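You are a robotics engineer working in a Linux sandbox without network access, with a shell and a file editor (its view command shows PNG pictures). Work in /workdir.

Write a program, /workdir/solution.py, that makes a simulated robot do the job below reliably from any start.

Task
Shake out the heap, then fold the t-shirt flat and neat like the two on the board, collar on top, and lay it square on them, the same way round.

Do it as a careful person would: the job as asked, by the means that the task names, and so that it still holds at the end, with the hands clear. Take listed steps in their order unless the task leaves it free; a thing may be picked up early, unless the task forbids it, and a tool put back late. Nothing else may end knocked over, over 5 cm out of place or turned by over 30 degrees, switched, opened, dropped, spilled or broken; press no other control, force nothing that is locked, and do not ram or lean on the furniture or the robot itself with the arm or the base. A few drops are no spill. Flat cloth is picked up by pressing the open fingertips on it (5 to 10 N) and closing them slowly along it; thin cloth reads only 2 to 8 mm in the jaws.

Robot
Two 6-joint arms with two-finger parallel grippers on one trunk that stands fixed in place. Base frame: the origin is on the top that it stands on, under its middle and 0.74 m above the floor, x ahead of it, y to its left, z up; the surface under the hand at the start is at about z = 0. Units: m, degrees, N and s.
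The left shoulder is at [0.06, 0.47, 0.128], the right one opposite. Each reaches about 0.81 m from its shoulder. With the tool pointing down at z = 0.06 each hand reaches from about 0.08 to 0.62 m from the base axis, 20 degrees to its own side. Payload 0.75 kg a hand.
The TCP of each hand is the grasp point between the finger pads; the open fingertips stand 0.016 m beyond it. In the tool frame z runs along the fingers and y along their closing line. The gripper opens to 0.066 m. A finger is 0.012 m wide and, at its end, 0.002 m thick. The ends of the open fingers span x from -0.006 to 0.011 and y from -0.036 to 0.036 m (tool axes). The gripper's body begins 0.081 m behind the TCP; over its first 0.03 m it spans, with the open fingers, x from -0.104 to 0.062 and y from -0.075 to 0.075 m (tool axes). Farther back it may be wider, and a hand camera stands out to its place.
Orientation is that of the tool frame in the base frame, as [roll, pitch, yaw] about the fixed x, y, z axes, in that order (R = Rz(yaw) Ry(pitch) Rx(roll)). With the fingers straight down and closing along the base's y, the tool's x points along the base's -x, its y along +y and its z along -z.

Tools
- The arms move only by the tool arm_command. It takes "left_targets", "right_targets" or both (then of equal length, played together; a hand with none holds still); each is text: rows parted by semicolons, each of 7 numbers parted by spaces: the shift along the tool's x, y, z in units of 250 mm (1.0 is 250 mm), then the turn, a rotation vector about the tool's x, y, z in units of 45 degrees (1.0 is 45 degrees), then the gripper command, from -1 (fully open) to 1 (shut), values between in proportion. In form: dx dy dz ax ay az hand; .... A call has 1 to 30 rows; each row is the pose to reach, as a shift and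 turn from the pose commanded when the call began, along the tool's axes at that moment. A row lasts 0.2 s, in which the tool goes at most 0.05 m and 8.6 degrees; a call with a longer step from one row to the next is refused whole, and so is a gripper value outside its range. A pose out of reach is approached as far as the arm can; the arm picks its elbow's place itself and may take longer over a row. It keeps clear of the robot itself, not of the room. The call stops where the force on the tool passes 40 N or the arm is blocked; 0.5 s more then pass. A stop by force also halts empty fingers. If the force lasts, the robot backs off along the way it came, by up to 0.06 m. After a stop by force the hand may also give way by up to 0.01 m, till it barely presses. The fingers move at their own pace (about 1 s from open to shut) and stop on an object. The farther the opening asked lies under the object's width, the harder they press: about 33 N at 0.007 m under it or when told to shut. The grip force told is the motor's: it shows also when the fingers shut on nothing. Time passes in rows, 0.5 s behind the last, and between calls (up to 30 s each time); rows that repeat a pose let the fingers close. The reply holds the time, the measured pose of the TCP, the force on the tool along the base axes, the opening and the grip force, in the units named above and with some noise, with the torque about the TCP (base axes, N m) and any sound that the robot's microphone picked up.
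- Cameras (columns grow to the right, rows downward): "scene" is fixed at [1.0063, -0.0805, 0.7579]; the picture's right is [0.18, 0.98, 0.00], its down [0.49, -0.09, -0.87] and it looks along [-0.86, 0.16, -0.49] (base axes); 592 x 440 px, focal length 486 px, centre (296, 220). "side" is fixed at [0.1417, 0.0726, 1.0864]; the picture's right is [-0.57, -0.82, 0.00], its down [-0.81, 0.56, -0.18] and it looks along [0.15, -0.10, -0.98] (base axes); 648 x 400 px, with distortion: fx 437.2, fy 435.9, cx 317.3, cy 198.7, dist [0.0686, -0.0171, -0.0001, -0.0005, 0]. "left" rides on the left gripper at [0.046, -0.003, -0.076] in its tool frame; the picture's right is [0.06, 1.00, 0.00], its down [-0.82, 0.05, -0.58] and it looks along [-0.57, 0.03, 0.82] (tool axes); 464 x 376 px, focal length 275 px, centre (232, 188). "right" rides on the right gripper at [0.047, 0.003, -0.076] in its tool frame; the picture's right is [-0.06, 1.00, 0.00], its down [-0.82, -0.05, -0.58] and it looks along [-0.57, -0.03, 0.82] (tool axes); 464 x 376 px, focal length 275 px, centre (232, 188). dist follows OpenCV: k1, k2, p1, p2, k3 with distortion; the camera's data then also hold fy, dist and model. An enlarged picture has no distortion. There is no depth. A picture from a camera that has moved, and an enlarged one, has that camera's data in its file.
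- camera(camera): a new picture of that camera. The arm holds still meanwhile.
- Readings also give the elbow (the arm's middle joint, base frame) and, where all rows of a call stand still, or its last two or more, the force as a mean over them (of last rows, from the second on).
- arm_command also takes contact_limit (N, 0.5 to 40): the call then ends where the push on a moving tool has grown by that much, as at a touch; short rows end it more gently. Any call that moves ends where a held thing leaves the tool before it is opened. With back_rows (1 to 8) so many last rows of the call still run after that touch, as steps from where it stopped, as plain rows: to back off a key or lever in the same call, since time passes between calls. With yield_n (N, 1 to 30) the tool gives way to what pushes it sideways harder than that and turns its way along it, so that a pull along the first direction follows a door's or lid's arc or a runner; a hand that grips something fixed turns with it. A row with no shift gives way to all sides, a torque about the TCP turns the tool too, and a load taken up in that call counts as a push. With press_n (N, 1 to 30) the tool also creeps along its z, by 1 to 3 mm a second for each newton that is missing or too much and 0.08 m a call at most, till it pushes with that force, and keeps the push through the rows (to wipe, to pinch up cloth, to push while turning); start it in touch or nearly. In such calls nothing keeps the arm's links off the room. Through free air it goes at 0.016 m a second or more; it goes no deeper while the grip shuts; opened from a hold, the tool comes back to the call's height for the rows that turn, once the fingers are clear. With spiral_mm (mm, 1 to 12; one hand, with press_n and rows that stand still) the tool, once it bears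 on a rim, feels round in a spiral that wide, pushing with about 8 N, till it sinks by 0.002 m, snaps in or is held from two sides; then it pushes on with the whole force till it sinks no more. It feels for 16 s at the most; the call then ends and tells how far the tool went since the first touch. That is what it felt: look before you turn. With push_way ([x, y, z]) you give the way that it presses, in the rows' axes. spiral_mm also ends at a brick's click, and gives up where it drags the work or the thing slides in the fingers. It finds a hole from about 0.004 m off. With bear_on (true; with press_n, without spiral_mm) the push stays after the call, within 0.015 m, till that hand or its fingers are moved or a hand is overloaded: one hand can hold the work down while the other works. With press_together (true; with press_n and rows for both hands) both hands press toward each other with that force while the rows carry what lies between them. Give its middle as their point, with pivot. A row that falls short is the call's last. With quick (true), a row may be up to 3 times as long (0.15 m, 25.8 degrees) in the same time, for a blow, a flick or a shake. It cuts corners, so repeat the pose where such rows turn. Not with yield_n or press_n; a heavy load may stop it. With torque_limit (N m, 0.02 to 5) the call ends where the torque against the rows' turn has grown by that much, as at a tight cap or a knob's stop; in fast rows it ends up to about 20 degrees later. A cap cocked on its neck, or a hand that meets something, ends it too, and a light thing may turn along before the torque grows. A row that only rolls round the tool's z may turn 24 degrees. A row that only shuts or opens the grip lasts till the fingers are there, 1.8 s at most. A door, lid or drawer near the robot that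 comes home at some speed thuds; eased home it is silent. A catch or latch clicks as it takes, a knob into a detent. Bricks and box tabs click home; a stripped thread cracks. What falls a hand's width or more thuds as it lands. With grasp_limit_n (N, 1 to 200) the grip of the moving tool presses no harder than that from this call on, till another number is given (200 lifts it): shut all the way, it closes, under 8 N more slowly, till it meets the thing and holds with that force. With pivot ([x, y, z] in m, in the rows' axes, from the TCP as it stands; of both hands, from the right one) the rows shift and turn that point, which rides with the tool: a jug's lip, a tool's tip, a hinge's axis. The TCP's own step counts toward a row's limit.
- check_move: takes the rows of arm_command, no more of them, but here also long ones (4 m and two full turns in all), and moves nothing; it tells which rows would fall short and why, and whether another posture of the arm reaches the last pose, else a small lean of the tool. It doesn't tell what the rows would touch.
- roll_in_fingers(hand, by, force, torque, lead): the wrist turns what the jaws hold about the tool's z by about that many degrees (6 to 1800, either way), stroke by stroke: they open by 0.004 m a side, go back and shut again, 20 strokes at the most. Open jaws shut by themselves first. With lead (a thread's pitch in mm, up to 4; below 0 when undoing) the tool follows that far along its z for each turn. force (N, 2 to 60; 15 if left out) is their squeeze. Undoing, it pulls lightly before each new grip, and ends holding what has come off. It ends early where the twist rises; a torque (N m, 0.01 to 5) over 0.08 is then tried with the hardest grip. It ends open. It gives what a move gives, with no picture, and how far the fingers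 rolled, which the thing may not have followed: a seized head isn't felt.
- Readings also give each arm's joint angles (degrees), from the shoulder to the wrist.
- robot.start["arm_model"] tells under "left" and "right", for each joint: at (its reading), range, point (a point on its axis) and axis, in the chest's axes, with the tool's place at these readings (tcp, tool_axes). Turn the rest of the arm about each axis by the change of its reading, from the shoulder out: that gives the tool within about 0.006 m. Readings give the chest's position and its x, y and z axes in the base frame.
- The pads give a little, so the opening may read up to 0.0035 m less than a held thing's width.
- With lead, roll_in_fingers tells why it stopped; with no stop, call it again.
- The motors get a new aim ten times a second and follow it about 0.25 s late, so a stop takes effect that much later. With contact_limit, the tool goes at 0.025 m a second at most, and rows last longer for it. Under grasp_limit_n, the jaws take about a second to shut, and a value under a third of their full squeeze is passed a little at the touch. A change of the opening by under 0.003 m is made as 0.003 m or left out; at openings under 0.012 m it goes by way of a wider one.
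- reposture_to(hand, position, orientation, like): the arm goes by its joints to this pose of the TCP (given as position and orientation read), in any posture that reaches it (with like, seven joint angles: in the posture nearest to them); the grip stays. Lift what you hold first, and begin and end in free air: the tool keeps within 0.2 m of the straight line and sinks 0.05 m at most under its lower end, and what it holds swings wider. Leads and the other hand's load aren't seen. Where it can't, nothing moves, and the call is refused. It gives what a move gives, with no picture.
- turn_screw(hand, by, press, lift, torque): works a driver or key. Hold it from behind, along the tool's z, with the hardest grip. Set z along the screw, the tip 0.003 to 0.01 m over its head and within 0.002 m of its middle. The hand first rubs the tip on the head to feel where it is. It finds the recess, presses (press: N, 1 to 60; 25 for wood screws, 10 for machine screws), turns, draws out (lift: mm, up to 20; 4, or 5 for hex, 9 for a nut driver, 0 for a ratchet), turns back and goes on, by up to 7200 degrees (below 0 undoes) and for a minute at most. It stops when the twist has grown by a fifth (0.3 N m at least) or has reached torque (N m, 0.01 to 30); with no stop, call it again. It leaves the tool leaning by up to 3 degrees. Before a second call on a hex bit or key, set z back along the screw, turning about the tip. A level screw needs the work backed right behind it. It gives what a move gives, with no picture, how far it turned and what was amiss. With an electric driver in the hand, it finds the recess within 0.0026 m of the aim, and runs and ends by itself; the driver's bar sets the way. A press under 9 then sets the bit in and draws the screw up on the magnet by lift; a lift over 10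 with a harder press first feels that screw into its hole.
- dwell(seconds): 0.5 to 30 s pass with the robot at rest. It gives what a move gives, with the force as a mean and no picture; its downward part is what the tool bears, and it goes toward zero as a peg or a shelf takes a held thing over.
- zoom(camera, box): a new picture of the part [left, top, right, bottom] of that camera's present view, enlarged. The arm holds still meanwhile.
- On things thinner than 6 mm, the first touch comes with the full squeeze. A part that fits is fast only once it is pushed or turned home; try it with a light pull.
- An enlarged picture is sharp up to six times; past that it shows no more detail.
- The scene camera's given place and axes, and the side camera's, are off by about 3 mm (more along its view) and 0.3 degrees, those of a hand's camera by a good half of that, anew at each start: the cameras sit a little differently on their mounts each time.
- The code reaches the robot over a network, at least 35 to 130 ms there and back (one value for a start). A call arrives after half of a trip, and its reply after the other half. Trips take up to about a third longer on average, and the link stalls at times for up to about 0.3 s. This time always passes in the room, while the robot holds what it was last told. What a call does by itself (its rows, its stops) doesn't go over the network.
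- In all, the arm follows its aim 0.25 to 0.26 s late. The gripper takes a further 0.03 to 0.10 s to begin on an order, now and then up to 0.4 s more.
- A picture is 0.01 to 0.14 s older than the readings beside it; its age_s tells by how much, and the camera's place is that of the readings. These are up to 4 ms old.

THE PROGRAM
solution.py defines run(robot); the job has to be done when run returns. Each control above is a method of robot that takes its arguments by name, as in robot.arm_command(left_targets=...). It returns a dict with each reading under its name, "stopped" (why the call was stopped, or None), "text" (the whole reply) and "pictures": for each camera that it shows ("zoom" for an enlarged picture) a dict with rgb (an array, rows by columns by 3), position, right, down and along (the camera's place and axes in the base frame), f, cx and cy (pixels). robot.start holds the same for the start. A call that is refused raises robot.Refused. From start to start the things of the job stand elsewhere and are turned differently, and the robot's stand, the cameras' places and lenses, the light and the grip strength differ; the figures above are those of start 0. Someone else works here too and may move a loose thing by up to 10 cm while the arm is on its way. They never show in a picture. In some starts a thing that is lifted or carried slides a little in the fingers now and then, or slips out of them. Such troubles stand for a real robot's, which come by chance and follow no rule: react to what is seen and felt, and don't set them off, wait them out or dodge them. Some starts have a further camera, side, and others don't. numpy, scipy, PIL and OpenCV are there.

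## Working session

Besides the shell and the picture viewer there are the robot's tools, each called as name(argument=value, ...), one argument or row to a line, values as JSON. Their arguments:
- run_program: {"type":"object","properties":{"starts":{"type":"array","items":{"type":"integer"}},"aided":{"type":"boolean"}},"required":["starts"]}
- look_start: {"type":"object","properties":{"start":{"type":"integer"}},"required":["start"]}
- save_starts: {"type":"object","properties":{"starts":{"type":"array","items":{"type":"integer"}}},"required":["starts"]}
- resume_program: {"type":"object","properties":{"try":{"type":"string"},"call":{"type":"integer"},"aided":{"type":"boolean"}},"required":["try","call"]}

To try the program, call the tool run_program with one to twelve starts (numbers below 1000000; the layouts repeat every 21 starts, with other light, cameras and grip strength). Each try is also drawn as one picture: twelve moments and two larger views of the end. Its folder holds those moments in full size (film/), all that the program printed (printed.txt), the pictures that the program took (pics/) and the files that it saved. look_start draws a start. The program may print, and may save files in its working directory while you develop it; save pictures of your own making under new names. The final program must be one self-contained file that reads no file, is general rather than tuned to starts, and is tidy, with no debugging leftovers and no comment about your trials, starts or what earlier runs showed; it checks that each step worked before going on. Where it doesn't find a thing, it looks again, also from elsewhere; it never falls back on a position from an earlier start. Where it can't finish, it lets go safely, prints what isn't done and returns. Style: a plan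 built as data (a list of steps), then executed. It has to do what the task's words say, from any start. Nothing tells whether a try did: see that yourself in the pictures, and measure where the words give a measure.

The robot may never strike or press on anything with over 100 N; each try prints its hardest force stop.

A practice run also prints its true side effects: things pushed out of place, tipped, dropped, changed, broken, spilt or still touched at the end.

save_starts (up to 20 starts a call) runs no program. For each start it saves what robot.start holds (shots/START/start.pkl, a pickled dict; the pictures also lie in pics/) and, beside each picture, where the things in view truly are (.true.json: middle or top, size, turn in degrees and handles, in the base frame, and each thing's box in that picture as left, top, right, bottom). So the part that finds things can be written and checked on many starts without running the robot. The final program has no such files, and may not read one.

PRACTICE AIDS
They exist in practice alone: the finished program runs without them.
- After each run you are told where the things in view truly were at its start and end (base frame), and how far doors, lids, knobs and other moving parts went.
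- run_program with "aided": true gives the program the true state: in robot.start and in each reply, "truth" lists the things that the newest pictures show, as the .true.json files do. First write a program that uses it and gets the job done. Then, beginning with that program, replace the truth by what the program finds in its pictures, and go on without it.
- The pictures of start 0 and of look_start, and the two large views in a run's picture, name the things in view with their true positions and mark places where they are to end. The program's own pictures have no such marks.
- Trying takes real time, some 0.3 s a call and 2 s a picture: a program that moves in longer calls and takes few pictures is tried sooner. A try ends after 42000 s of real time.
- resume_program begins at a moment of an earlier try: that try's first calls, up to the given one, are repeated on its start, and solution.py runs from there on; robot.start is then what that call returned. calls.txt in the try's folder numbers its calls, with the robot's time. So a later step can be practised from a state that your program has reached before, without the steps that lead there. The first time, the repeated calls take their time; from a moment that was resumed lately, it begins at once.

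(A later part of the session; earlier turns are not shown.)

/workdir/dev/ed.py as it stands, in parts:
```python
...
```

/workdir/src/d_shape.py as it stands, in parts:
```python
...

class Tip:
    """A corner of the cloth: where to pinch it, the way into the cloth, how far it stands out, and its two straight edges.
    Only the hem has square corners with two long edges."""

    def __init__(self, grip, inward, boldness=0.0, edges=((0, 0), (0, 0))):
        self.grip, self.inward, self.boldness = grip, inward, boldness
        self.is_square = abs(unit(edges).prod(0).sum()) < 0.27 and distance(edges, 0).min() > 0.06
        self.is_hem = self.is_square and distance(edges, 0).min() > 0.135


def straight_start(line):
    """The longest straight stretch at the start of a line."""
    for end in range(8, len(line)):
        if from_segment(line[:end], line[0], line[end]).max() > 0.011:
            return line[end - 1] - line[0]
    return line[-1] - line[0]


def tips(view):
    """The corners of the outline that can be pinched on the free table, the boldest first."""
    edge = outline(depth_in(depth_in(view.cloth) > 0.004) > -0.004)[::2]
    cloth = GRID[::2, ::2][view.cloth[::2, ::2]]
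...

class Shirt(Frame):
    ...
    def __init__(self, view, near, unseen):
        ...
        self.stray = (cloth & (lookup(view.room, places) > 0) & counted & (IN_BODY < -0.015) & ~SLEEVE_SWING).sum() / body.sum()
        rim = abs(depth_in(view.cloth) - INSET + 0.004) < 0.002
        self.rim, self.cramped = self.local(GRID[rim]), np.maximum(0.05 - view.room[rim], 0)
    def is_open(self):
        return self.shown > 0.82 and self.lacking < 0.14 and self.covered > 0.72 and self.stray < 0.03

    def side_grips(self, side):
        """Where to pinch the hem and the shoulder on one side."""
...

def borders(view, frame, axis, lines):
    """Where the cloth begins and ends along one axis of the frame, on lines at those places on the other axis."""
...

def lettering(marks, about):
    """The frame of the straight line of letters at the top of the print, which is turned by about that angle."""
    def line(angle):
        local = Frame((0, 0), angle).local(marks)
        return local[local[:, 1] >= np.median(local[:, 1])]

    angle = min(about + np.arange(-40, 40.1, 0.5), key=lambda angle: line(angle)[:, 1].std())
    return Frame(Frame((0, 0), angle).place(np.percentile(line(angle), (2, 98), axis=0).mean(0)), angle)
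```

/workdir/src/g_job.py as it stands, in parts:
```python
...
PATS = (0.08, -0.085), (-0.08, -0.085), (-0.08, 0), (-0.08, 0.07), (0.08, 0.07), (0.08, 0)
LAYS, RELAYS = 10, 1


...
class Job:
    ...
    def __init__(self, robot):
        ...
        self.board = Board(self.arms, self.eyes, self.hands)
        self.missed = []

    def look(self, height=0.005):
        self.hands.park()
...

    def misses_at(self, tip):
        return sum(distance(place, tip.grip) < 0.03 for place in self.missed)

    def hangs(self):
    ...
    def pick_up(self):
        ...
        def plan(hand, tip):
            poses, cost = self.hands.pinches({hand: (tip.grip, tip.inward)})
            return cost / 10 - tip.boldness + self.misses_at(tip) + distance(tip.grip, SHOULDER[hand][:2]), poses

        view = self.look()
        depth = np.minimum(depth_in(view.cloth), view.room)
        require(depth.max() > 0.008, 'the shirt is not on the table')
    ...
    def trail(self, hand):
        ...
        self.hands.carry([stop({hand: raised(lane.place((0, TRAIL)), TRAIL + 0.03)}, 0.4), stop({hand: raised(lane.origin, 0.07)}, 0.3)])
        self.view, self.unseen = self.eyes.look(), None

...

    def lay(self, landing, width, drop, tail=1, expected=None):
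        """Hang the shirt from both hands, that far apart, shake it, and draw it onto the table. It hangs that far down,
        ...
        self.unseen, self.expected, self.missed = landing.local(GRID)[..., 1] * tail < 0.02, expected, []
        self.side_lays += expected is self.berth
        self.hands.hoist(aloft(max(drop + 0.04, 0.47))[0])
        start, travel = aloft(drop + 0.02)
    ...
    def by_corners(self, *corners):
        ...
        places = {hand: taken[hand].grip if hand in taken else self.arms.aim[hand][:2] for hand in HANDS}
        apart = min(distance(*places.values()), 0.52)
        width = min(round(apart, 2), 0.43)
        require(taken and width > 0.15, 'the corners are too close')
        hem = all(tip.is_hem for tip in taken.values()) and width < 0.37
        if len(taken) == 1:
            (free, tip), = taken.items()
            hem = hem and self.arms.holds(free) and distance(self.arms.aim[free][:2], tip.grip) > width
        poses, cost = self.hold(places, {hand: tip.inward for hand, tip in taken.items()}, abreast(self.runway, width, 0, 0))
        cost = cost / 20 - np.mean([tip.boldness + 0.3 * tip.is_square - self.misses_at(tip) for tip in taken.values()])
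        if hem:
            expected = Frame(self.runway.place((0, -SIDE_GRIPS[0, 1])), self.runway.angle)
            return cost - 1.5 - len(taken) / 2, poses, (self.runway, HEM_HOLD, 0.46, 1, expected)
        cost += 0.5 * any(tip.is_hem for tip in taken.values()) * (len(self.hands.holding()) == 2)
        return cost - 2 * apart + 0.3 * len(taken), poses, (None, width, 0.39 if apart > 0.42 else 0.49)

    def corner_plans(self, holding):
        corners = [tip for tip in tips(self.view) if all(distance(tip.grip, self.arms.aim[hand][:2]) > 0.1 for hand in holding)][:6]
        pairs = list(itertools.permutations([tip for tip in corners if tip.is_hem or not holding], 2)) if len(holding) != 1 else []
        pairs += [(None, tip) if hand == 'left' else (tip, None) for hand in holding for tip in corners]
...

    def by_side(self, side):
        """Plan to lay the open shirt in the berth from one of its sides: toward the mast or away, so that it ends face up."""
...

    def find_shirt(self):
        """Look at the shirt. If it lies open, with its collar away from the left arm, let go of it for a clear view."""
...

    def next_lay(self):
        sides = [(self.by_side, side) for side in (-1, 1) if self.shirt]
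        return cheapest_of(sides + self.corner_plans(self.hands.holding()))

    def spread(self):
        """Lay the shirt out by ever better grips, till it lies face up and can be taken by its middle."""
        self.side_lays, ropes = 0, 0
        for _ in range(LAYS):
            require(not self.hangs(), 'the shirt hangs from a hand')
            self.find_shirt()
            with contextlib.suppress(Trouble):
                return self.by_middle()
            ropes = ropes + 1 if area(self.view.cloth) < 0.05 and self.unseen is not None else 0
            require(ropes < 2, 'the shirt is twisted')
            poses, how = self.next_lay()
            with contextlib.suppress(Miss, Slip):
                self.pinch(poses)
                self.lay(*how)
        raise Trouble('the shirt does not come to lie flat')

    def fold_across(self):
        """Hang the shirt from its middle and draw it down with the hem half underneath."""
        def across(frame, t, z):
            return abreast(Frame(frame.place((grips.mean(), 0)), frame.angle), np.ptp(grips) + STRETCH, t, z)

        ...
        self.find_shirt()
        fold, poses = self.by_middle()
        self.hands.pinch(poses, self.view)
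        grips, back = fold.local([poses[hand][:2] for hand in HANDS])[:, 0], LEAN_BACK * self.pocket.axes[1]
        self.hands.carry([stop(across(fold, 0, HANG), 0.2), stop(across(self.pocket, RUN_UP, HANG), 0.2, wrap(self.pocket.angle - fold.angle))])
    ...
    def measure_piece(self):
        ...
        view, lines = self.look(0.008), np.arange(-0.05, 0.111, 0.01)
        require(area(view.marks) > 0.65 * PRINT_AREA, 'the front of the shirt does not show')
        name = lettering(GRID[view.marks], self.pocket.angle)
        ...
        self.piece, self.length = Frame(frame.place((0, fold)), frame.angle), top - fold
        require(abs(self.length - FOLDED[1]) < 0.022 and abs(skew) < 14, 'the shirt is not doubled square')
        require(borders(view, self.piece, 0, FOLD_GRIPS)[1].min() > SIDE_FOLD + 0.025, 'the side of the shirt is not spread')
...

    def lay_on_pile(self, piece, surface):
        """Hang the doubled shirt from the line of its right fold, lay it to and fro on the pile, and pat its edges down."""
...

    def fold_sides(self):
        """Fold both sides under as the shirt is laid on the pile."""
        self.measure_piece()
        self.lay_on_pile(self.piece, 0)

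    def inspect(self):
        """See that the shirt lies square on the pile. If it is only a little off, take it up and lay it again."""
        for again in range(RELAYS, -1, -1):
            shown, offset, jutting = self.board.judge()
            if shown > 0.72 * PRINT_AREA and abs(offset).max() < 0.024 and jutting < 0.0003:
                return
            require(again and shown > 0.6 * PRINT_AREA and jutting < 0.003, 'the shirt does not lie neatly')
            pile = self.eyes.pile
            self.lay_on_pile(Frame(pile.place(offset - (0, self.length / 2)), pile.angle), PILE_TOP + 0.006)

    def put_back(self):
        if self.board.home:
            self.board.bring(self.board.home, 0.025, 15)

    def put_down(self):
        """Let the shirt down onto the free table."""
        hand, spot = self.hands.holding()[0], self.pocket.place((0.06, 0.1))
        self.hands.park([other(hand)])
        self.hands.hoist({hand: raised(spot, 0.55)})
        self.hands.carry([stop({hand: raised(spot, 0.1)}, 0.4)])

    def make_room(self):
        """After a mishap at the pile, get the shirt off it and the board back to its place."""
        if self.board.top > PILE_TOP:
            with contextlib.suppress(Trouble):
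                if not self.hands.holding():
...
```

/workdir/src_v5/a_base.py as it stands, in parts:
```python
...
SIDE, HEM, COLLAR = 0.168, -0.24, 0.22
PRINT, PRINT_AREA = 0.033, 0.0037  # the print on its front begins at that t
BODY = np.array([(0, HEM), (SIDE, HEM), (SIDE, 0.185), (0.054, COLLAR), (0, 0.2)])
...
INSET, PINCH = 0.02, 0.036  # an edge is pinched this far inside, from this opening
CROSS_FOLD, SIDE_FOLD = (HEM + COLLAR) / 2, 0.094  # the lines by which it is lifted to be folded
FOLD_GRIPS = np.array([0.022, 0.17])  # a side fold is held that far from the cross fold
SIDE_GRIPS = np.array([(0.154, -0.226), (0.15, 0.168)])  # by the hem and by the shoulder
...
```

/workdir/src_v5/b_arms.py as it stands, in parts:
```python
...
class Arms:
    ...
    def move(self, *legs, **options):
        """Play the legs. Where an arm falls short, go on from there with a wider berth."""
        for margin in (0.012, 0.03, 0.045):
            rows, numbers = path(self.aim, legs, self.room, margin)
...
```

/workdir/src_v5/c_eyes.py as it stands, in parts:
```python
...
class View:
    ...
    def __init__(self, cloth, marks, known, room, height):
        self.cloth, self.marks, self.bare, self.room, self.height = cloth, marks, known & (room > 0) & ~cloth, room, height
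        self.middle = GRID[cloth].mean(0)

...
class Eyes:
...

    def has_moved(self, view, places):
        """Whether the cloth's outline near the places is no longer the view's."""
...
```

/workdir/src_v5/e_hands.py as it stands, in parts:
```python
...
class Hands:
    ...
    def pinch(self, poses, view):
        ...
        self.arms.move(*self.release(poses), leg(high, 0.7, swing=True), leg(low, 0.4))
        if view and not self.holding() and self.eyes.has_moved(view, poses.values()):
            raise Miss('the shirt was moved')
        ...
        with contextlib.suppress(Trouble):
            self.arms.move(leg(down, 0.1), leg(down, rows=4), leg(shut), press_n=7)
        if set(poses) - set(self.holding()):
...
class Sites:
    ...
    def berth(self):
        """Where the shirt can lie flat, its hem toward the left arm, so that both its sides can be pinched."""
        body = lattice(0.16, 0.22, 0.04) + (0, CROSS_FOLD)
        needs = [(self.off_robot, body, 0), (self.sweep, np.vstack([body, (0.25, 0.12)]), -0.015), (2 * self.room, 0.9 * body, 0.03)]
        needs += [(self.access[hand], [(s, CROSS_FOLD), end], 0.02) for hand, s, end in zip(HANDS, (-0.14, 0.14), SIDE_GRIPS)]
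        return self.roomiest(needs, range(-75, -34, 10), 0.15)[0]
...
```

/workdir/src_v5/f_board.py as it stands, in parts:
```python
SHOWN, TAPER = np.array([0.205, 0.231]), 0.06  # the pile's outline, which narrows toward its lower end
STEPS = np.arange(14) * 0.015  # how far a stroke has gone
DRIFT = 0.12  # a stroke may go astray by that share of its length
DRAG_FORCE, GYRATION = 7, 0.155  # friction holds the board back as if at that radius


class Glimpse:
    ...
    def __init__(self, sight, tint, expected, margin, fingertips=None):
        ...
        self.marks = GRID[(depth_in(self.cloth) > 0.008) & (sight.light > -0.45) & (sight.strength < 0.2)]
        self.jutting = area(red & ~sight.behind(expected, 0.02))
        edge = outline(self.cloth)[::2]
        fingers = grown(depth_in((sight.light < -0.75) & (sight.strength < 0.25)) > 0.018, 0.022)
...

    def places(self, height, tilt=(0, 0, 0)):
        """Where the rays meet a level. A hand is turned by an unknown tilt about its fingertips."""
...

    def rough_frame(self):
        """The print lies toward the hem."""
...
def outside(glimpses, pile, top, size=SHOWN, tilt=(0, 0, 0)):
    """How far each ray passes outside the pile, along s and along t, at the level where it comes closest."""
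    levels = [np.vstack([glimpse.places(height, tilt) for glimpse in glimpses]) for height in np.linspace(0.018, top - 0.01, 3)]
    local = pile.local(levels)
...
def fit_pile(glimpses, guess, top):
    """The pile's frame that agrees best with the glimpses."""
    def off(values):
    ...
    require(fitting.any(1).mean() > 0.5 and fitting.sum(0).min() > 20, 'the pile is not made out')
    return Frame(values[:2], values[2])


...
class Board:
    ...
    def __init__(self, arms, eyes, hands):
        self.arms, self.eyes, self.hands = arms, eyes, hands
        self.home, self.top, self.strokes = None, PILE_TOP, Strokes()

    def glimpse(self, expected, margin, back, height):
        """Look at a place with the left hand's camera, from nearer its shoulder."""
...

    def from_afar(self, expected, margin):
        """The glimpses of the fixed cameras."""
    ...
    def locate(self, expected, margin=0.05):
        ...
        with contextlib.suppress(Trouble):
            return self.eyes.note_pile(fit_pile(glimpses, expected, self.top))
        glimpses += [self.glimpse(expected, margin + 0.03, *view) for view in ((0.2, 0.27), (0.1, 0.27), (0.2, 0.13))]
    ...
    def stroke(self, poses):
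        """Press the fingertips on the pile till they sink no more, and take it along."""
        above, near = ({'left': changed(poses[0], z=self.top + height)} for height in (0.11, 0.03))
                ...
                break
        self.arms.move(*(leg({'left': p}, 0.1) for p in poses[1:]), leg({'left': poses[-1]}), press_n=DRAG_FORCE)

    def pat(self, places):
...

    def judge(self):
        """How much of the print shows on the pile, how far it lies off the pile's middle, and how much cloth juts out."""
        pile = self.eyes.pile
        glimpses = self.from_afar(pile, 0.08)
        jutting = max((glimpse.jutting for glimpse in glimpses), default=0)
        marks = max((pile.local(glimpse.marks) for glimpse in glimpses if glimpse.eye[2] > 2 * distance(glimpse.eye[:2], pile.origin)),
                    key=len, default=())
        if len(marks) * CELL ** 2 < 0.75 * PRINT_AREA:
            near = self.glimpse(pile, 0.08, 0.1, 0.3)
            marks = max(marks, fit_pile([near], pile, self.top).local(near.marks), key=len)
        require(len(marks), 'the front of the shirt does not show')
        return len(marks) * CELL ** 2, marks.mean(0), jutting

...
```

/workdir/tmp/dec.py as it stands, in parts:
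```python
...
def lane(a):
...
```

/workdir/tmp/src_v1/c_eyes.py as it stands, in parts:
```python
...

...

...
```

```bash
cd /workdir; cat > /tmp/e1.py <<'EOF'
from ed import *
cut(D,"class Tip:","def straight_start",'''class Tip:
    """A corner of the cloth: where to pinch it, the way into the cloth, how far it stands out, and its two straight edges.
    Only the hem has square corners with two long edges."""

    def __init__(self, grip, inward, boldness=0.0, edges=((0, 0), (0, 0))):
        self.grip, self.inward, self.boldness = grip, inward, boldness
        self.skew, self.leg = abs(unit(edges).prod(0).sum()), distance(edges, 0).min()
        self.is_square = self.skew < 0.27 and self.leg > 0.06
        self.is_hem = self.is_square and self.leg > 0.135


def span_hem(view, a, b):
    """Whether two corners are about square and joined by a straight edge as long as the hem."""
    depths = lookup(view.depth, np.linspace(a.grip, b.grip, 12)[1:-1])
    straight = depths.min() > 0.006 and depths.max() < 0.045
    return straight and max(a.skew, b.skew) < 0.42 and min(a.leg, b.leg) > 0.075 and 0.225 < distance(a.grip, b.grip) < 0.33


''')
sub(C,"self.middle = GRID[cloth].mean(0)","self.middle, self.depth = GRID[cloth].mean(0), depth_in(cloth)")
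sub(D,"depth_in(depth_in(view.cloth) > 0.004)","depth_in(view.depth > 0.004)")
sub(D,"rim = abs(depth_in(view.cloth) - INSET","rim = abs(view.depth - INSET")
sub(G,"np.minimum(depth_in(view.cloth), view.room)","np.minimum(view.depth, view.room)")
cut(C,"    def has_moved","    def look(",'''    def has_moved(self, view):
        """Whether the table now shows where the view has cloth."""
        return area(self.look(view.height).bare & (view.depth > 0.012)) > 0.0015

''')
sub(E,"self.eyes.has_moved(view, poses.values())","self.eyes.has_moved(view)")
sub(G,"""        hem = all(tip.is_hem for tip in taken.values()) and width < 0.37
        if len(taken) == 1:
            (free, tip), = taken.items()
            hem = hem and self.arms.holds(free) and distance(self.arms.aim[free][:2], tip.grip) > width
""","""        if len(taken) == 1:
            (free, tip), = taken.items()
            hem = tip.is_hem and self.arms.holds(free) and width < min(distance(self.arms.aim[free][:2], tip.grip), 0.37)
        else:
            hem = span_hem(self.view, *corners)
""")
sub(G,"pairs = list(itertools.permutations([tip for tip in corners if tip.is_hem or not holding], 2)) if len(holding) != 1 else []",
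"pairs = [pair for pair in itertools.permutations(corners, 2) if not holding or len(holding) == 2 and span_hem(self.view, *pair)]")
cut(D,"def lettering","",'''def lettering(marks, about):
    """The frame of the print, which is turned by about that angle: along its line of letters, and over the number below."""
    def line(angle):
        ts = marks @ heading(angle)
        return ts[ts >= np.median(ts)]

    angle = min(about + np.arange(-40, 40.1, 0.5), key=lambda angle: line(angle).std())
    s, t = Frame((0, 0), angle).local(marks).T
    level = np.percentile(line(angle), (2, 98)).mean()
    number = s[t <= max(level - 0.02, t.min())]
    return Frame(Frame((0, 0), angle).place((np.percentile(number, (2, 98)).mean(), level)), angle)
''')
EOF
PYTHONPATH=dev python /tmp/e1.py; cd tmp; cat > mid2.py <<'EOF'
"""features of the face-up open views, and of the pieces"""
from dec import *
globals().update({k:G[k] for k in 'borders lettering'.split()})
def lane(a):
    run=a.replace('/','_start'); TR,got,ev,W,T=parse(run); J=job_for(run); R=J.arms; out=[]; L=open(f'/workdir/runs/{run}/log.txt').read(); seen=None
    for n,(cam,f) in R.files.items():
        if cam!='side' or 'has_moved' in R.where[n] or not R.where[n].endswith('look/sight') or min(R.aims[n][h][2] for h in HANDS)<.2: continue
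        try: v=R.at(n).eyes.look()
        except Trouble: continue
        if area(v.marks)<.0015 or area(v.cloth)<.07 or (seen is not None and area(seen^v.cloth)<.003): continue
        seen=v.cloth; t=TR.get(n+1) or TR[max(x for x in TR if x<=n)]; M=GRID[v.marks]
        if area(v.cloth)>.115:
            sh=Shirt(v,None,np.zeros_like(v.cloth)); nm=lettering(M,sh.angle); F=Frame(nm.origin,(sh.angle+nm.angle)/2); ls=np.arange(-.11,.111,.01); hb=borders(v,F,1,ls)[0]
            H=F.local(np.array(t['own_corners'])[:2,:2]); H=H[H[:,0].argsort()]; b=borders(v,F,0,np.arange(-.19,-.13,.01))
            out.append(f"{a}:{n} OPEN a={wrap(sh.angle):.0f} d={wrap(nm.angle-sh.angle):.0f} hemskew={np.degrees(np.polyfit(ls,hb,1)[0]):.0f} name={(sh.local(nm.origin)*1000).round()} low={np.percentile(F.local(M)[:,1],2)*1000:.0f} hem={(hb[[3,11,19]]*1000).round()} true={(H*1000).round().ravel()} sides={(np.median(b,1)*1000).round()} top={(borders(v,F,1,(-.08,.08))[1]*1000).round()} P={area(v.marks)/.0037:.2f} lack={sh.lacking:.2f}")
        elif 'look/look' in R.where[n] or a.startswith('016'):
            nm=lettering(M,J.pocket.angle); ls=np.arange(-.05,.111,.01); fb=borders(v,nm,1,ls)[0]; F=Frame(nm.place((0,np.median(fb))),nm.angle)
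            H=F.local(np.array(t['own_corners'])[:2,:2]); H=H[H[:,0].argsort()]
            out.append(f"{a}:{n}   PIECE skew={np.degrees(np.polyfit(ls,fb,1)[0]):.0f} fold={np.median(fb)*1000:.0f} top={(borders(v,F,1,(-.055,.055))[1]*1000).round()} right={(borders(v,F,0,(.022,.08,.115,.146))[1]*1000).round()} left={(borders(v,F,0,(.022,.146))[0]*1000).round()} neck={(F.local(t['neck'][:2])*1000).round()} true={(H*1000).round().ravel()} P={area(v.marks)/.0037:.2f}")
    return out
if __name__=='__main__':
    from multiprocessing import Pool
    with Pool(2) as p: print('\n'.join(re.sub(r'\.(?=[ \]])','',re.sub(' +',' ',x)) for o in p.map(lane,sys.argv[1:],1) for x in o))
EOF
python mid2.py 018/{40,41,42,43,45,47,52,54,55} 016/{21,22,26,28,29,31,39} 2>&1 | cut -c1-175
```

```text
018/40:69 OPEN a=-68 d=2 hemskew=0 name=[ 2 108] low=-81 hem=[-300 -300 -300] true=[-171 -347 171 -333] sides=[-179 164] top=[92 94] P=0.88 lack=0.04
018/40:83 PIECE skew=-0 fold=-149 top=[259 259] right=[172 193 228 243] left=[-181 -138] neck=[ 7 252] true=[-111 186 132 181] P=1.05
018/41:54 OPEN a=-45 d=-12 hemskew=0 name=[ -2 108] low=-84 hem=[-300 -300 -300] true=[-126 -356 116 -339] sides=[-139 167] top=[ 69 107] P=0.85 lack=0.12
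018/41:64 OPEN a=-45 d=-13 hemskew=0 name=[ 2 107] low=-81 hem=[-300 -300 -300] true=[-136 -340 108 -333] sides=[-140 163] top=[ 71 104] P=0.82 lack=0.13
018/41:72 OPEN a=-46 d=-12 hemskew=0 name=[ 4 109] low=-80 hem=[-300 -300 -300] true=[-140 -335 92 -333] sides=[-141 160] top=[ 69 106] P=0.82 lack=0.14
018/42:91 OPEN a=-58 d=10 hemskew=0 name=[-12 94] low=-89 hem=[-300 -300 -300] true=[-151 -302 109 -341] sides=[-164 138] top=[112 89] P=0.83 lack=0.11
018/42:103 OPEN a=-58 d=40 hemskew=5 name=[-43 71] low=-62 hem=[-300 -300 -300] true=[-207 -239 43 -331] sides=[-191 134] top=[130 129] P=0.64 lack=0.09
018/42:117 PIECE skew=-6 fold=-143 top=[252 241] right=[152 198 206 216] left=[-154 -149] neck=[-10 243] true=[-142 220 158 172] P=0.95
018/43:40 OPEN a=92 d=2 hemskew=3 name=[ -1 113] low=-80 hem=[-300 -300 -300] true=[-122 -330 42 -316] sides=[-168 165] top=[17 75] P=0.94 lack=0.19
018/43:134 OPEN a=-31 d=-2 hemskew=0 name=[ 0 122] low=-87 hem=[-300 -300 -300] true=[-165 -317 73 -350] sides=[-168 166] top=[86 92] P=1.02 lack=0.05
018/43:146 OPEN a=-71 d=-2 hemskew=0 name=[-25 119] low=-89 hem=[-300 -300 -300] true=[-100 -366 152 -349] sides=[-145 196] top=[70 97] P=0.99 lack=0.03
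018/43:161 PIECE skew=-9 fold=-123 top=[246 235] right=[199 238 259 223] left=[ -97 -148] neck=[ 77 224] true=[-72 245 185 152] P=0.71
018/45:75 OPEN a=-66 d=4 hemskew=0 name=[-13 99] low=-87 hem=[-300 -300 -300] true=[-137 -342 120 -362] sides=[-154 160] top=[ 97 100] P=1.01 lack=0.07
018/45:89 PIECE skew=-4 fold=-132 top=[227 241] right=[167 197 214 222] left=[-160 -155] neck=[ 4 226] true=[-80 111 147 186] P=1.00
018/47:55 OPEN a=-69 d=6 hemskew=1 name=[-19 94] low=-86 hem=[-300 -300 -297] true=[-121 -318 149 -316] sides=[-157 177] top=[ 80 113] P=1.02 lack=0.09
018/47:168 OPEN a=-64 d=3 hemskew=0 name=[ 2 107] low=-90 hem=[-300 -300 -300] true=[-173 -297 89 -307] sides=[-170 146] top=[102 89] P=1.02 lack=0.11
018/47:180 OPEN a=-57 d=2 hemskew=0 name=[ 1 107] low=-89 hem=[-300 -300 -300] true=[-172 -337 154 -345] sides=[-173 165] top=[110 90] P=1.05 lack=0.01
018/47:194 PIECE skew=-3 fold=-154 top=[261 257] right=[177 213 228 234] left=[-177 -145] neck=[ 9 252] true=[-109 197 184 204] P=1.09
018/52:50 OPEN a=15 d=12 hemskew=-2 name=[-44 125] low=-87 hem=[-300 -300 -300] true=[ -82 -316 173 -303] sides=[-134 187] top=[86 43] P=0.93 lack=0.17
018/52:77 OPEN a=19 d=4 hemskew=0 name=[ 4 120] low=-89 hem=[-300 -300 -300] true=[-139 -310 147 -307] sides=[-161 149] top=[88 69] P=0.98 lack=0.13
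018/52:89 OPEN a=24 d=0 hemskew=0 name=[ -5 105] low=-89 hem=[-300 -300 -300] true=[-135 -316 161 -294] sides=[-164 173] top=[104 94] P=1.01 lack=0.06
018/52:101 OPEN a=-55 d=6 hemskew=0 name=[ -1 112] low=-69 hem=[-300 -300 -300] true=[-159 -277 119 -308] sides=[-167 153] top=[88 95] P=0.75 lack=0.09
018/52:115 PIECE skew=1 fold=-138 top=[238 236] right=[153 200 200 198] left=[-152 -160] neck=[ 30 244] true=[-97 211 149 193] P=0.96
018/54:63 OPEN a=11 d=10 hemskew=0 name=[-22 124] low=-89 hem=[-300 -300 -300] true=[-149 -322 169 -296] sides=[-169 174] top=[80 57] P=1.03 lack=0.08
018/54:75 OPEN a=19 d=9 hemskew=0 name=[-28 116] low=-90 hem=[-300 -300 -300] true=[-133 -318 185 -318] sides=[-165 182] top=[65 94] P=1.07 lack=0.03
018/55:83 OPEN a=-58 d=3 hemskew=1 name=[-22 87] low=-88 hem=[-300 -300 -300] true=[-127 -304 126 -251] sides=[-148 161] top=[84 92] P=0.98 lack=0.16
018/55:95 OPEN a=-54 d=2 hemskew=0 name=[-20 89] low=-88 hem=[-300 -300 -300] true=[-135 -309 101 -292] sides=[-147 166] top=[106 106] P=0.95 lack=0.09
018/55:113 OPEN a=-53 d=5 hemskew=0 name=[-25 96] low=-81 hem=[-300 -300 -300] true=[-135 -299 104 -345] sides=[-143 167] top=[114 112] P=0.91 lack=0.07
018/55:162 PIECE skew=-6 fold=-135 top=[243 249] right=[171 219 221 220] left=[-149 -145] neck=[ 0 234] true=[-44 144 173 201] P=0.95
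018/55:233 PIECE skew=-8 fold=-136 top=[245 249] right=[163 214 217 214] left=[-148 -142] neck=[ 0 236] true=[-44 147 179 205] P=0.93
016/21:32 PIECE skew=31 fold=-159 top=[299 299] right=[ 61 135 164 181] left=[ -66 -122] neck=[-96 69] true=[145 339 193 323] P=0.80
016/21:75 OPEN a=-43 d=-7 hemskew=8 name=[ 16 110] low=-50 hem=[-300 -294 -283] true=[-149 -274 115 -266] sides=[-169 152] top=[ 66 105] P=0.75 lack=0.17
016/21:86 OPEN a=-40 d=-4 hemskew=5 name=[ 24 111] low=-48 hem=[-294 -293 -279] true=[-163 -263 102 -274] sides=[-182 143] top=[ 68 102] P=0.74 lack=0.16
016/21:136 OPEN a=-48 d=12 hemskew=0 name=[-19 115] low=-84 hem=[-300 -300 -300] true=[-145 -337 132 -377] sides=[-148 168] top=[88 94] P=0.97 lack=0.07
016/21:148 PIECE skew=-8 fold=-145 top=[267 258] right=[163 232 252 226] left=[-160 -133] neck=[ 16 266] true=[ -3 175 172 158] P=1.04
016/22:60 PIECE skew=50 fold=-161 top=[299 280] right=[ 56 110 146 154] left=[-128 -275] neck=[118 122] true=[-275 151 -135 242] P=0.73
016/22:151 OPEN a=-44 d=4 hemskew=0 name=[-18 112] low=-86 hem=[-300 -300 -300] true=[-133 -359 121 -365] sides=[-138 173] top=[89 95] P=0.92 lack=0.07
016/22:163 PIECE skew=-6 fold=-154 top=[244 251] right=[168 199 201 204] left=[-156 -174] neck=[ 3 235] true=[-131 200 145 174] P=1.02
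016/26:87 OPEN a=-48 d=40 hemskew=8 name=[-22 70] low=-34 hem=[-300 -300 -300] true=[-208 -250 51 -348] sides=[-210 136] top=[93 84] P=0.44 lack=0.14
016/26:97 OPEN a=-52 d=22 hemskew=0 name=[-5 90] low=-55 hem=[-300 -300 -300] true=[-211 -296 88 -350] sides=[-197 128] top=[66 86] P=0.44 lack=0.12
016/26:117 OPEN a=-53 d=2 hemskew=0 name=[ 19 124] low=-86 hem=[-300 -300 -300] true=[-156 -366 112 -365] sides=[-182 144] top=[99 78] P=0.92 lack=0.04
016/28:61 OPEN a=-52 d=1 hemskew=0 name=[-10 113] low=-89 hem=[-300 -300 -300] true=[-147 -359 144 -370] sides=[-145 168] top=[98 95] P=1.05 lack=0.06
016/28:69 OPEN a=-54 d=4 hemskew=0 name=[-13 110] low=-86 hem=[-300 -300 -300] true=[-145 -349 151 -357] sides=[-144 170] top=[98 94] P=1.02 lack=0.07
016/28:81 PIECE skew=-4 fold=-157 top=[256 256] right=[164 180 217 230] left=[-145 -149] neck=[-10 256] true=[-95 169 154 190] P=1.01
016/29:124 OPEN a=-46 d=0 hemskew=0 name=[ 15 119] low=-88 hem=[-300 -300 -300] true=[-184 -354 145 -365] sides=[-185 164] top=[102 91] P=1.02 lack=0.01
016/29:136 PIECE skew=5 fold=-169 top=[253 262] right=[153 167 198 210] left=[-199 -170] neck=[-14 269] true=[-152 142 113 204] P=1.01
016/31:57 OPEN a=-54 d=28 hemskew=0 name=[-33 88] low=-54 hem=[-300 -300 -300] true=[-152 -299 90 -352] sides=[-178 137] top=[67 88] P=0.46 lack=0.13
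016/31:77 OPEN a=-54 d=-1 hemskew=0 name=[ -1 118] low=-80 hem=[-300 -300 -300] true=[-125 -360 139 -349] sides=[-160 154] top=[87 78] P=0.77 lack=0.08
016/39:79 OPEN a=-50 d=-6 hemskew=0 name=[ 20 112] low=-46 hem=[-300 -300 -300] true=[-175 -307 142 -322] sides=[-181 157] top=[ 64 103] P=0.63 lack=0.08
016/39:89 OPEN a=-53 d=-2 hemskew=0 name=[ 17 104] low=-86 hem=[-300 -300 -300] true=[-163 -345 129 -345] sides=[-170 142] top=[69 88] P=0.98 lack=0.09
```

```bash
cd /workdir
cat > /tmp/e1.py <<'EOF'
from ed import *
# base
sub(A,"PRINT, PRINT_AREA = 0.033, 0.0037  # the print on its front begins at that t","PRINT_HEIGHT, PRINT_AREA = 0.088, 0.0037  # from the line of letters on its front to the foot of the number")
sub(A,"CROSS_FOLD, SIDE_FOLD = (HEM + COLLAR) / 2, 0.094  # the lines by which it is lifted to be folded",
      "MIDWAY, FOOT = (HEM + COLLAR) / 2, 0.033  # the t of its middle and of the foot of the number\nCROSS_FOLD, SIDE_FOLD = 0.003, 0.094  # the lines by which it is lifted to be folded")
sub(A,"np.array([0.022, 0.17])","np.array([0.022, 0.146])")
sub(E,"lattice(0.16, 0.22, 0.04) + (0, CROSS_FOLD)","lattice(0.16, 0.22, 0.04) + (0, MIDWAY)")
sub(E,"[(s, CROSS_FOLD), end]","[(s, MIDWAY), end]")
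# arms
sub(B,'''        """Play the legs. Where an arm falls short, go on from there with a wider berth."""
        for margin in (0.012, 0.03, 0.045):''','''        """Play the legs. Where an arm falls short, go on from there with a wider berth. Hands that press keep their poses."""
        for margin in [-np.inf] if 'press_n' in options else [0.012, 0.03, 0.045]:''')
sub(E,"self.arms.move(leg(down, 0.1), leg(down, rows=4), leg(shut), press_n=7)","self.arms.move(leg(down, 0.1), leg(down, 0.1, rows=4), leg(shut, 0.1), press_n=7)")
# shape
sub(D,"and self.lacking < 0.14 and self.covered > 0.72","and self.lacking < 0.2 and self.covered > 0.7")
cut(D,"    def side_grips","def borders",'''    def side_grips(self, side, inboard):
        """Where to pinch the hem and, that much nearer the neck than usual, the shoulder on one side."""
        hem, shoulder = (SIDE_GRIPS + [(0, 0), (-inboard, 0.3 * inboard)]) * (side, 1)
        outward = 0.7 * self.rim @ unit((side, -1))
        grips = self.rim[[np.argmin(distance(self.rim, hem) - outward), np.argmin(distance(self.rim, shoulder) + 1.5 * self.cramped)]]
        require((distance(grips, [hem, shoulder]) < (0.09, 0.07)).all(), 'the edge of the shirt is not there')
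        return self.place(grips)


''')
# job
sub(G,"LAYS, RELAYS = 10, 1\n","LAYS, BLIND_LAYS = 16, 8  # the shirt is shaken out afresh after so many lays, or so many in a row that do not open it\n")
sub(G,"""    def misses_at(self, tip):
        return sum(distance(place, tip.grip) < 0.03 for place in self.missed)
""","""    def misses_at(self, *places):
        return sum(distance(missed, place) < 0.012 or 0.5 * (distance(missed, place) < 0.03) for missed in self.missed for place in places)

    def repeats(self, *kinds):
        \"\"\"How many lays in a row were lately of these kinds.\"\"\"
        return len(list(itertools.takewhile(kinds.__contains__, reversed(self.laid))))
""")
sub(G,"""            poses, cost = self.hands.pinches({hand: (tip.grip, tip.inward)})
            return cost / 10 - tip.boldness + self.misses_at(tip) + distance(tip.grip, SHOULDER[hand][:2]), poses
""","""            place = tip.grip + 0.015 * np.asarray(tip.inward)
            poses, cost = self.hands.pinches({hand: (place, tip.inward)})
            return cost / 10 - tip.boldness + self.misses_at(place) + distance(place, SHOULDER[hand][:2]), poses
""")
sub(G,"        self.missed = []\n","        self.missed, self.laid = [], []\n")
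sub(G,"self.view, self.unseen = self.eyes.look(), None","self.view, self.unseen, self.laid = self.eyes.look(), None, []")
sub(G,"    def lay(self, landing, width, drop, tail=1, expected=None):","    def lay(self, kind, landing, width, drop, tail=1, expected=None):")
sub(G,"        self.side_lays += expected is self.berth\n","        self.laid.append(kind)\n")
cut(G,"        apart = min(distance(*places.values()), 0.52)","    def corner_plans",'''        apart = min(distance(*places.values()), 0.52)
        require(taken and apart > 0.15, 'the corners are too close')
        if len(taken) == 1:
            (free, tip), = taken.items()
            hem = tip.is_hem and self.arms.holds(free) and apart < min(distance(self.arms.aim[free][:2], tip.grip), 0.37)
        else:
            hem = span_hem(self.view, *corners)
        width = HEM_HOLD if hem else min(round(apart + 0.05, 2), 0.43)
        poses, cost = self.hold(places, {hand: tip.inward for hand, tip in taken.items()}, abreast(self.runway, width, 0, 0))
        cost = cost / 20 - np.mean([tip.boldness + 0.3 * tip.is_square - self.misses_at(tip.grip) for tip in taken.values()])
        if hem:
            expected = Frame(self.runway.place((0, -SIDE_GRIPS[0, 1])), self.runway.angle)
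            return cost - 1.5 - len(taken) / 2 + self.repeats('hem'), poses, ('hem', self.runway, width, 0.46, 1, expected)
        cost += 0.5 * any(tip.is_hem for tip in taken.values()) * (len(self.hands.holding()) == 2)
        return cost - 2 * apart + 0.3 * len(taken), poses, ('blind', None, width, 0.39 if apart > 0.42 else 0.49)

''')
cut(G,"    def by_side","    def find_shirt",'''    def by_side(self, side, inboard):
        """Plan to lay the open shirt in the berth from one of its sides, so that it ends face up. The sleeve on that side
        falls over the front. Drawn away from the mast, that is the left one, which does no harm."""
        tail, width = side if self.shirt.face_up else -side, SIDE_HOLD + 0.25 * inboard
        landing = Frame(self.berth.place((0.14 * tail, SIDE_GRIPS[:, 1].mean())), self.berth.angle + 90)
        places = dict(zip(HANDS, self.shirt.side_grips(side, inboard)))
        poses, cost = self.hold(places, dict.fromkeys(HANDS, self.shirt.axes[0]), abreast(landing, width, 0, 0))
        cost = cost / 20 + 5 * inboard + self.misses_at(*places.values())
        kind, drop, worth = ('left', 0.33, 4.5) if tail < 0 else ('right', 0.38, 3.9)
        return cost - worth + self.repeats('left', 'right'), poses, (kind, landing, width, drop, tail, self.berth)

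    def by_middle(self):
        """The line of the cross fold, the pinches at its ends and the slack between them, if the shirt lies face up and
        flat enough. The more often it has been laid, the less is asked."""
        def plan(*insets):
            places = {hand: fold.place((s, 0)) for hand, s in zip(HANDS, (far + insets[0], near - insets[1]))}
            poses, cost = self.hold(places, dict.fromkeys(HANDS, fold.axes[1]), abreast(self.pocket, 2 * SIDE, 0, 0), 0)
            return cost + 40 * sum(insets) + 2 * self.misses_at(*places.values()), fold, poses, np.clip(2 * SIDE - near + far, 0, 0.02)

        shirt, grace = self.shirt, 0.005 * min(len(self.laid) - self.laid.count('blind'), 4)
        require(shirt and area(self.view.marks) > 0.7 * PRINT_AREA and not self.repeats('right'), 'the shirt does not lie open and face up')
        name = lettering(shirt.marks, shirt.angle)
        foot = np.percentile(name.local(shirt.marks)[:, 1], 2)
        require(abs(wrap(name.angle - shirt.angle)) < 13 and abs(foot + PRINT_HEIGHT) < 0.011, 'the front of the shirt is wrinkled')
        fold = Frame(name.place((0, foot - FOOT + CROSS_FOLD)), name.angle)
        hem, top = borders(self.view, fold, 1, (-0.08, 0.08)) + CROSS_FOLD
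        far, near = np.median(borders(self.view, fold, 0, -np.arange(0.01, 0.07, 0.01)), 1).clip(-SIDE - 0.01, SIDE + 0.01)
        require(hem.max() < HEM + 0.055 + grace and top.min() > COLLAR - 0.05 - grace and near - far > 0.32 - grace, 'the shirt does not lie flat')
        return cheapest_of(itertools.product([plan], *[(0.022, 0.036, 0.05)] * 2))

''')
cut(G,"    def next_lay","    def fold_across",'''    def next_lay(self):
        """The best pinches for another lay, and how to lay the shirt from them."""
        sides = list(itertools.product([self.by_side], (-1, 1), (0, 0.04, 0.08))) if self.shirt else []
        return cheapest_of(sides + self.corner_plans(self.hands.holding()))

    def spread(self):
        """Lay the shirt out by ever better grips, till it lies face up and can be taken by its middle."""
        ropes = 0
        for count in itertools.count():
            require(not self.hangs(), 'the shirt hangs from a hand')
            self.find_shirt()
            with contextlib.suppress(Trouble):
                return self.by_middle()
            ropes = ropes + 1 if area(self.view.cloth) < 0.05 and self.unseen is not None else 0
            require(ropes < 2, 'the shirt is twisted')
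            poses, how = self.next_lay()
            require(count < LAYS and (how[0] != 'blind' or self.repeats('blind') < BLIND_LAYS), 'the shirt does not come to lie flat')
            with contextlib.suppress(Miss, Slip):
                self.pinch(poses)
                self.lay(*how)

''')
sub(G,"np.ptp(grips) + STRETCH, t, z)","np.ptp(grips) + slack + STRETCH, t, z)")
sub(G,"""        fold, poses = self.by_middle()
        self.hands.pinch(poses, self.view)
""","""        fold, poses, slack = self.by_middle()
        self.pinch(poses)
""")
sub(G,"area(view.marks) > 0.65 * PRINT_AREA","area(view.marks) > 0.75 * PRINT_AREA")
sub(G,"abs(skew) < 14","abs(skew) < 10")
cut(G,"    def lay_on_pile","    def put_back",'''    def fold_sides(self):
        """Hang the doubled shirt from the line of its right fold, lay it to and fro on the pile, and pat its edges down."""
        def over(s, z):
            return lengthwise(pile, s, FOLD_GRIPS - self.length / 2 + (-STRETCH / 4, STRETCH / 4), PILE_TOP + z)

        def plan(*signs):
            places = lengthwise(piece, SIDE_FOLD, FOLD_GRIPS, 0)
            poses, cost = self.hands.pinches({hand: (places[hand], sign * piece.axes[0]) for hand, sign in zip(HANDS, signs)}, leeway=45, flips=[0])
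            return cost + self.hands.route(lift + forth + back, poses)[1], poses

        self.measure_piece()
        pile, piece = self.eyes.pile, self.piece
        lift = [stop(lengthwise(piece, 0.07, FOLD_GRIPS, 0.2), 0.25), stop(lengthwise(piece, 0.05, FOLD_GRIPS, 0.46), 0.25),
                stop(over(0.08, 0.42), 0.2, wrap(pile.angle - piece.angle))]
        forth, back = ([stop(over(s, z), 0.15) for s, z in way] for way in (FORTH, BACK))
        self.pinch(*cheapest_of(itertools.product([plan], (1, -1), (1, -1))))
        self.board.top = PILE_TOP + THICKNESS
        self.hands.carry(lift)
        self.hands.carry(forth, exact=True)
        self.hands.carry(back, exact=True)
        self.hands.park(['right'])
        self.board.pat(PATS)

    def inspect(self):
        """See from above that the shirt lies smooth and square on the pile."""
        shown, offset, turn, jutting = self.board.judge()
        require(jutting < 0.04, 'cloth juts out of the pile')
        require(shown > 0.75 * PRINT_AREA and abs(offset).max() < 0.027 and abs(turn) < 14, 'the shirt does not lie square')

''')
# board
sub(F,"DRAG_FORCE, GYRATION = 7, 0.155  # friction holds the board back as if at that radius\n",
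"DRAG_FORCE, GYRATION = 7, 0.155  # friction holds the board back as if at that radius\nLOOKOUT = pose((0.06, 0.135, 0.4), tilt=52, roll=150, opening=JAWS)  # the left hand's camera looks down on the bay\n")
sub(F,"        self.jutting = area(red & ~sight.behind(expected, 0.02))\n","")
cut(F,"    def places(self, height","    def rough_frame",'''    def places(self, rays, height, tilt=(0, 0, 0)):
        """Where rays meet a level. A hand is turned by an unknown tilt about its fingertips."""
        eye = self.eye
        if self.pivot is not None:
            turn = Rotation.from_rotvec(tilt)
            eye, rays = self.pivot + turn.apply(eye - self.pivot), turn.apply(rays)
        return eye[:2] + rays[:, :2] * ((height - eye[2]) / rays[:, 2:])

''')
sub(F,"glimpse.places(height, tilt)","glimpse.places(glimpse.rays, height, tilt)")
sub(F,'''"""The pile's frame that agrees best with the glimpses."""''','''"""The pile's frame that agrees best with the glimpses, and the tilt of the hand."""''')
sub(F,"    return Frame(values[:2], values[2])\n","    return Frame(values[:2], values[2]), values[5:]\n")
sub(F,"return self.eyes.note_pile(fit_pile(glimpses, expected, self.top))","return self.eyes.note_pile(fit_pile(glimpses, expected, self.top)[0])")
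sub(F,"        self.eyes.note_pile(fit_pile(glimpses, expected, self.top))","        self.eyes.note_pile(fit_pile(glimpses, expected, self.top)[0])")
cut(F,"    def glimpse(self","    def from_afar",'''    def glimpse_from(self, there, expected, margin):
        self.arms.move(*self.hands.release(['left']), leg({'left': there}, 0.5, swing=True), leg({'left': there}, rows=2))
        return Glimpse(self.eyes.sight('left', self.top - 0.005), self.eyes.tint, expected, margin, self.arms.measured('left')[:3])

    def glimpse(self, expected, margin, back, height):
        """Look at a place with the left hand's camera, from nearer its shoulder."""
        back = min(back, distance(expected.origin, SHOULDER['left'][:2]) - 0.21)
        spot = Frame(expected.origin, azimuth('left', expected.origin)).place((0, -back))
        tilt = max(bearing((height + 0.045, back + 0.046)) - 47, -22)
        return self.glimpse_from(pose(raised(spot, height), tilt=tilt, opening=JAWS), expected, margin)

''')
cut(F,"    def judge","    def is_at",'''    def judge(self):
        """How much of the print shows on the pile, how far it is off its middle and turned, and along what length cloth juts out."""
        glimpse = self.glimpse_from(LOOKOUT, self.eyes.pile, 0.11)
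        require(len(glimpse.marks) > 20, 'the front of the shirt does not show')
        pile, tilt = fit_pile([glimpse], self.eyes.pile, self.top)
        marks = glimpse.places(raised(glimpse.marks, self.top - 0.005) - glimpse.eye, self.top, tilt)
        name = lettering(marks, pile.angle)
        jutting = 2 * CELL * (outside([glimpse], pile, self.top, FOLDED, tilt).max(1) > 0.02).sum()
        return len(marks) * CELL ** 2, pile.local(name.origin) - (0, NAME), wrap(name.angle - pile.angle), jutting

''')
sub(F,"SHOWN, TAPER = np.array([0.205, 0.231]), 0.06  # the pile's outline, which narrows toward its lower end\n","SHOWN, TAPER = np.array([0.205, 0.231]), 0.06  # the pile's outline, which narrows toward its lower end\nNAME = 0.018  # the line of letters lies that far above the middle of a folded shirt\n")
sub(F,"self.home, self.top, self.strokes = None, PILE_TOP, Strokes()","self.home, self.top, self.strokes, self.lag = None, PILE_TOP, Strokes(), 0.01")
sub(F,'''"""Press the fingertips on the pile till they sink no more, and take it along."""''','''"""Press the fingertips on the pile till they sink no more, and take it along. Overshoot by what the arm lags."""''')
sub(F,"""        self.arms.move(*(leg({'left': p}, 0.1) for p in poses[1:]), leg({'left': poses[-1]}), press_n=DRAG_FORCE)
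""","""        way, end = unit(poses[-1, :2] - poses[-2, :2]), self.arms.aim['left'][:2] + poses[-1, :2] - poses[0, :2]
        poses[:, :2] += end - poses[-1, :2]
        beyond = changed(poses[-1], xy=end + self.lag * way)
        self.arms.move(*(leg({'left': p}, 0.1) for p in [*poses[1:], beyond, beyond]), press_n=DRAG_FORCE)
        self.lag = np.clip(self.lag + (end - self.arms.aim['left'][:2]) @ way, 0.005, 0.03)
""")
sub(G,"self.board.bring(self.board.home, 0.025, 15)","self.board.bring(self.board.home, 0.028, 16)")
EOF
PYTHONPATH=dev python /tmp/e1.py; cd tmp; python - <<'EOF'
import re
s=open('dec.py').read()
s=s.replace("out=[]; sides=0","out=[]; laid=[]").replace("sides=0 if kind=='trail' else sides+kind.startswith('side')","laid=[] if kind=='trail' else laid+[{'far':'blind','side':'right','side-':'left'}.get(kind,kind)]").replace("J.side_lays=sides","J.laid=laid")
s=s.replace("f,poses=J.by_middle(); k='MID'","f,poses,_=J.by_middle(); k='MID'")
s=re.sub(r"k='SIDE%\+d'.*","k=f'{how[0]} {how[2]:.2f}'",s)
s=s.replace("J.expected=Frame(F.place((0,.226)),F.angle) if kind=='hem' else J.berth if kind.startswith('side') else None","J.expected=Frame(F.place((0,.226)),F.angle) if kind=='hem' else J.berth if kind.startswith(('side','left','right')) else None")
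open('dec.py','w').write(s)
EOF
OPEN=1 PX=235 python dec.py 018 40 41 42 43 45 47 51 52 54 55 58 18
```

```text
(no output)
```

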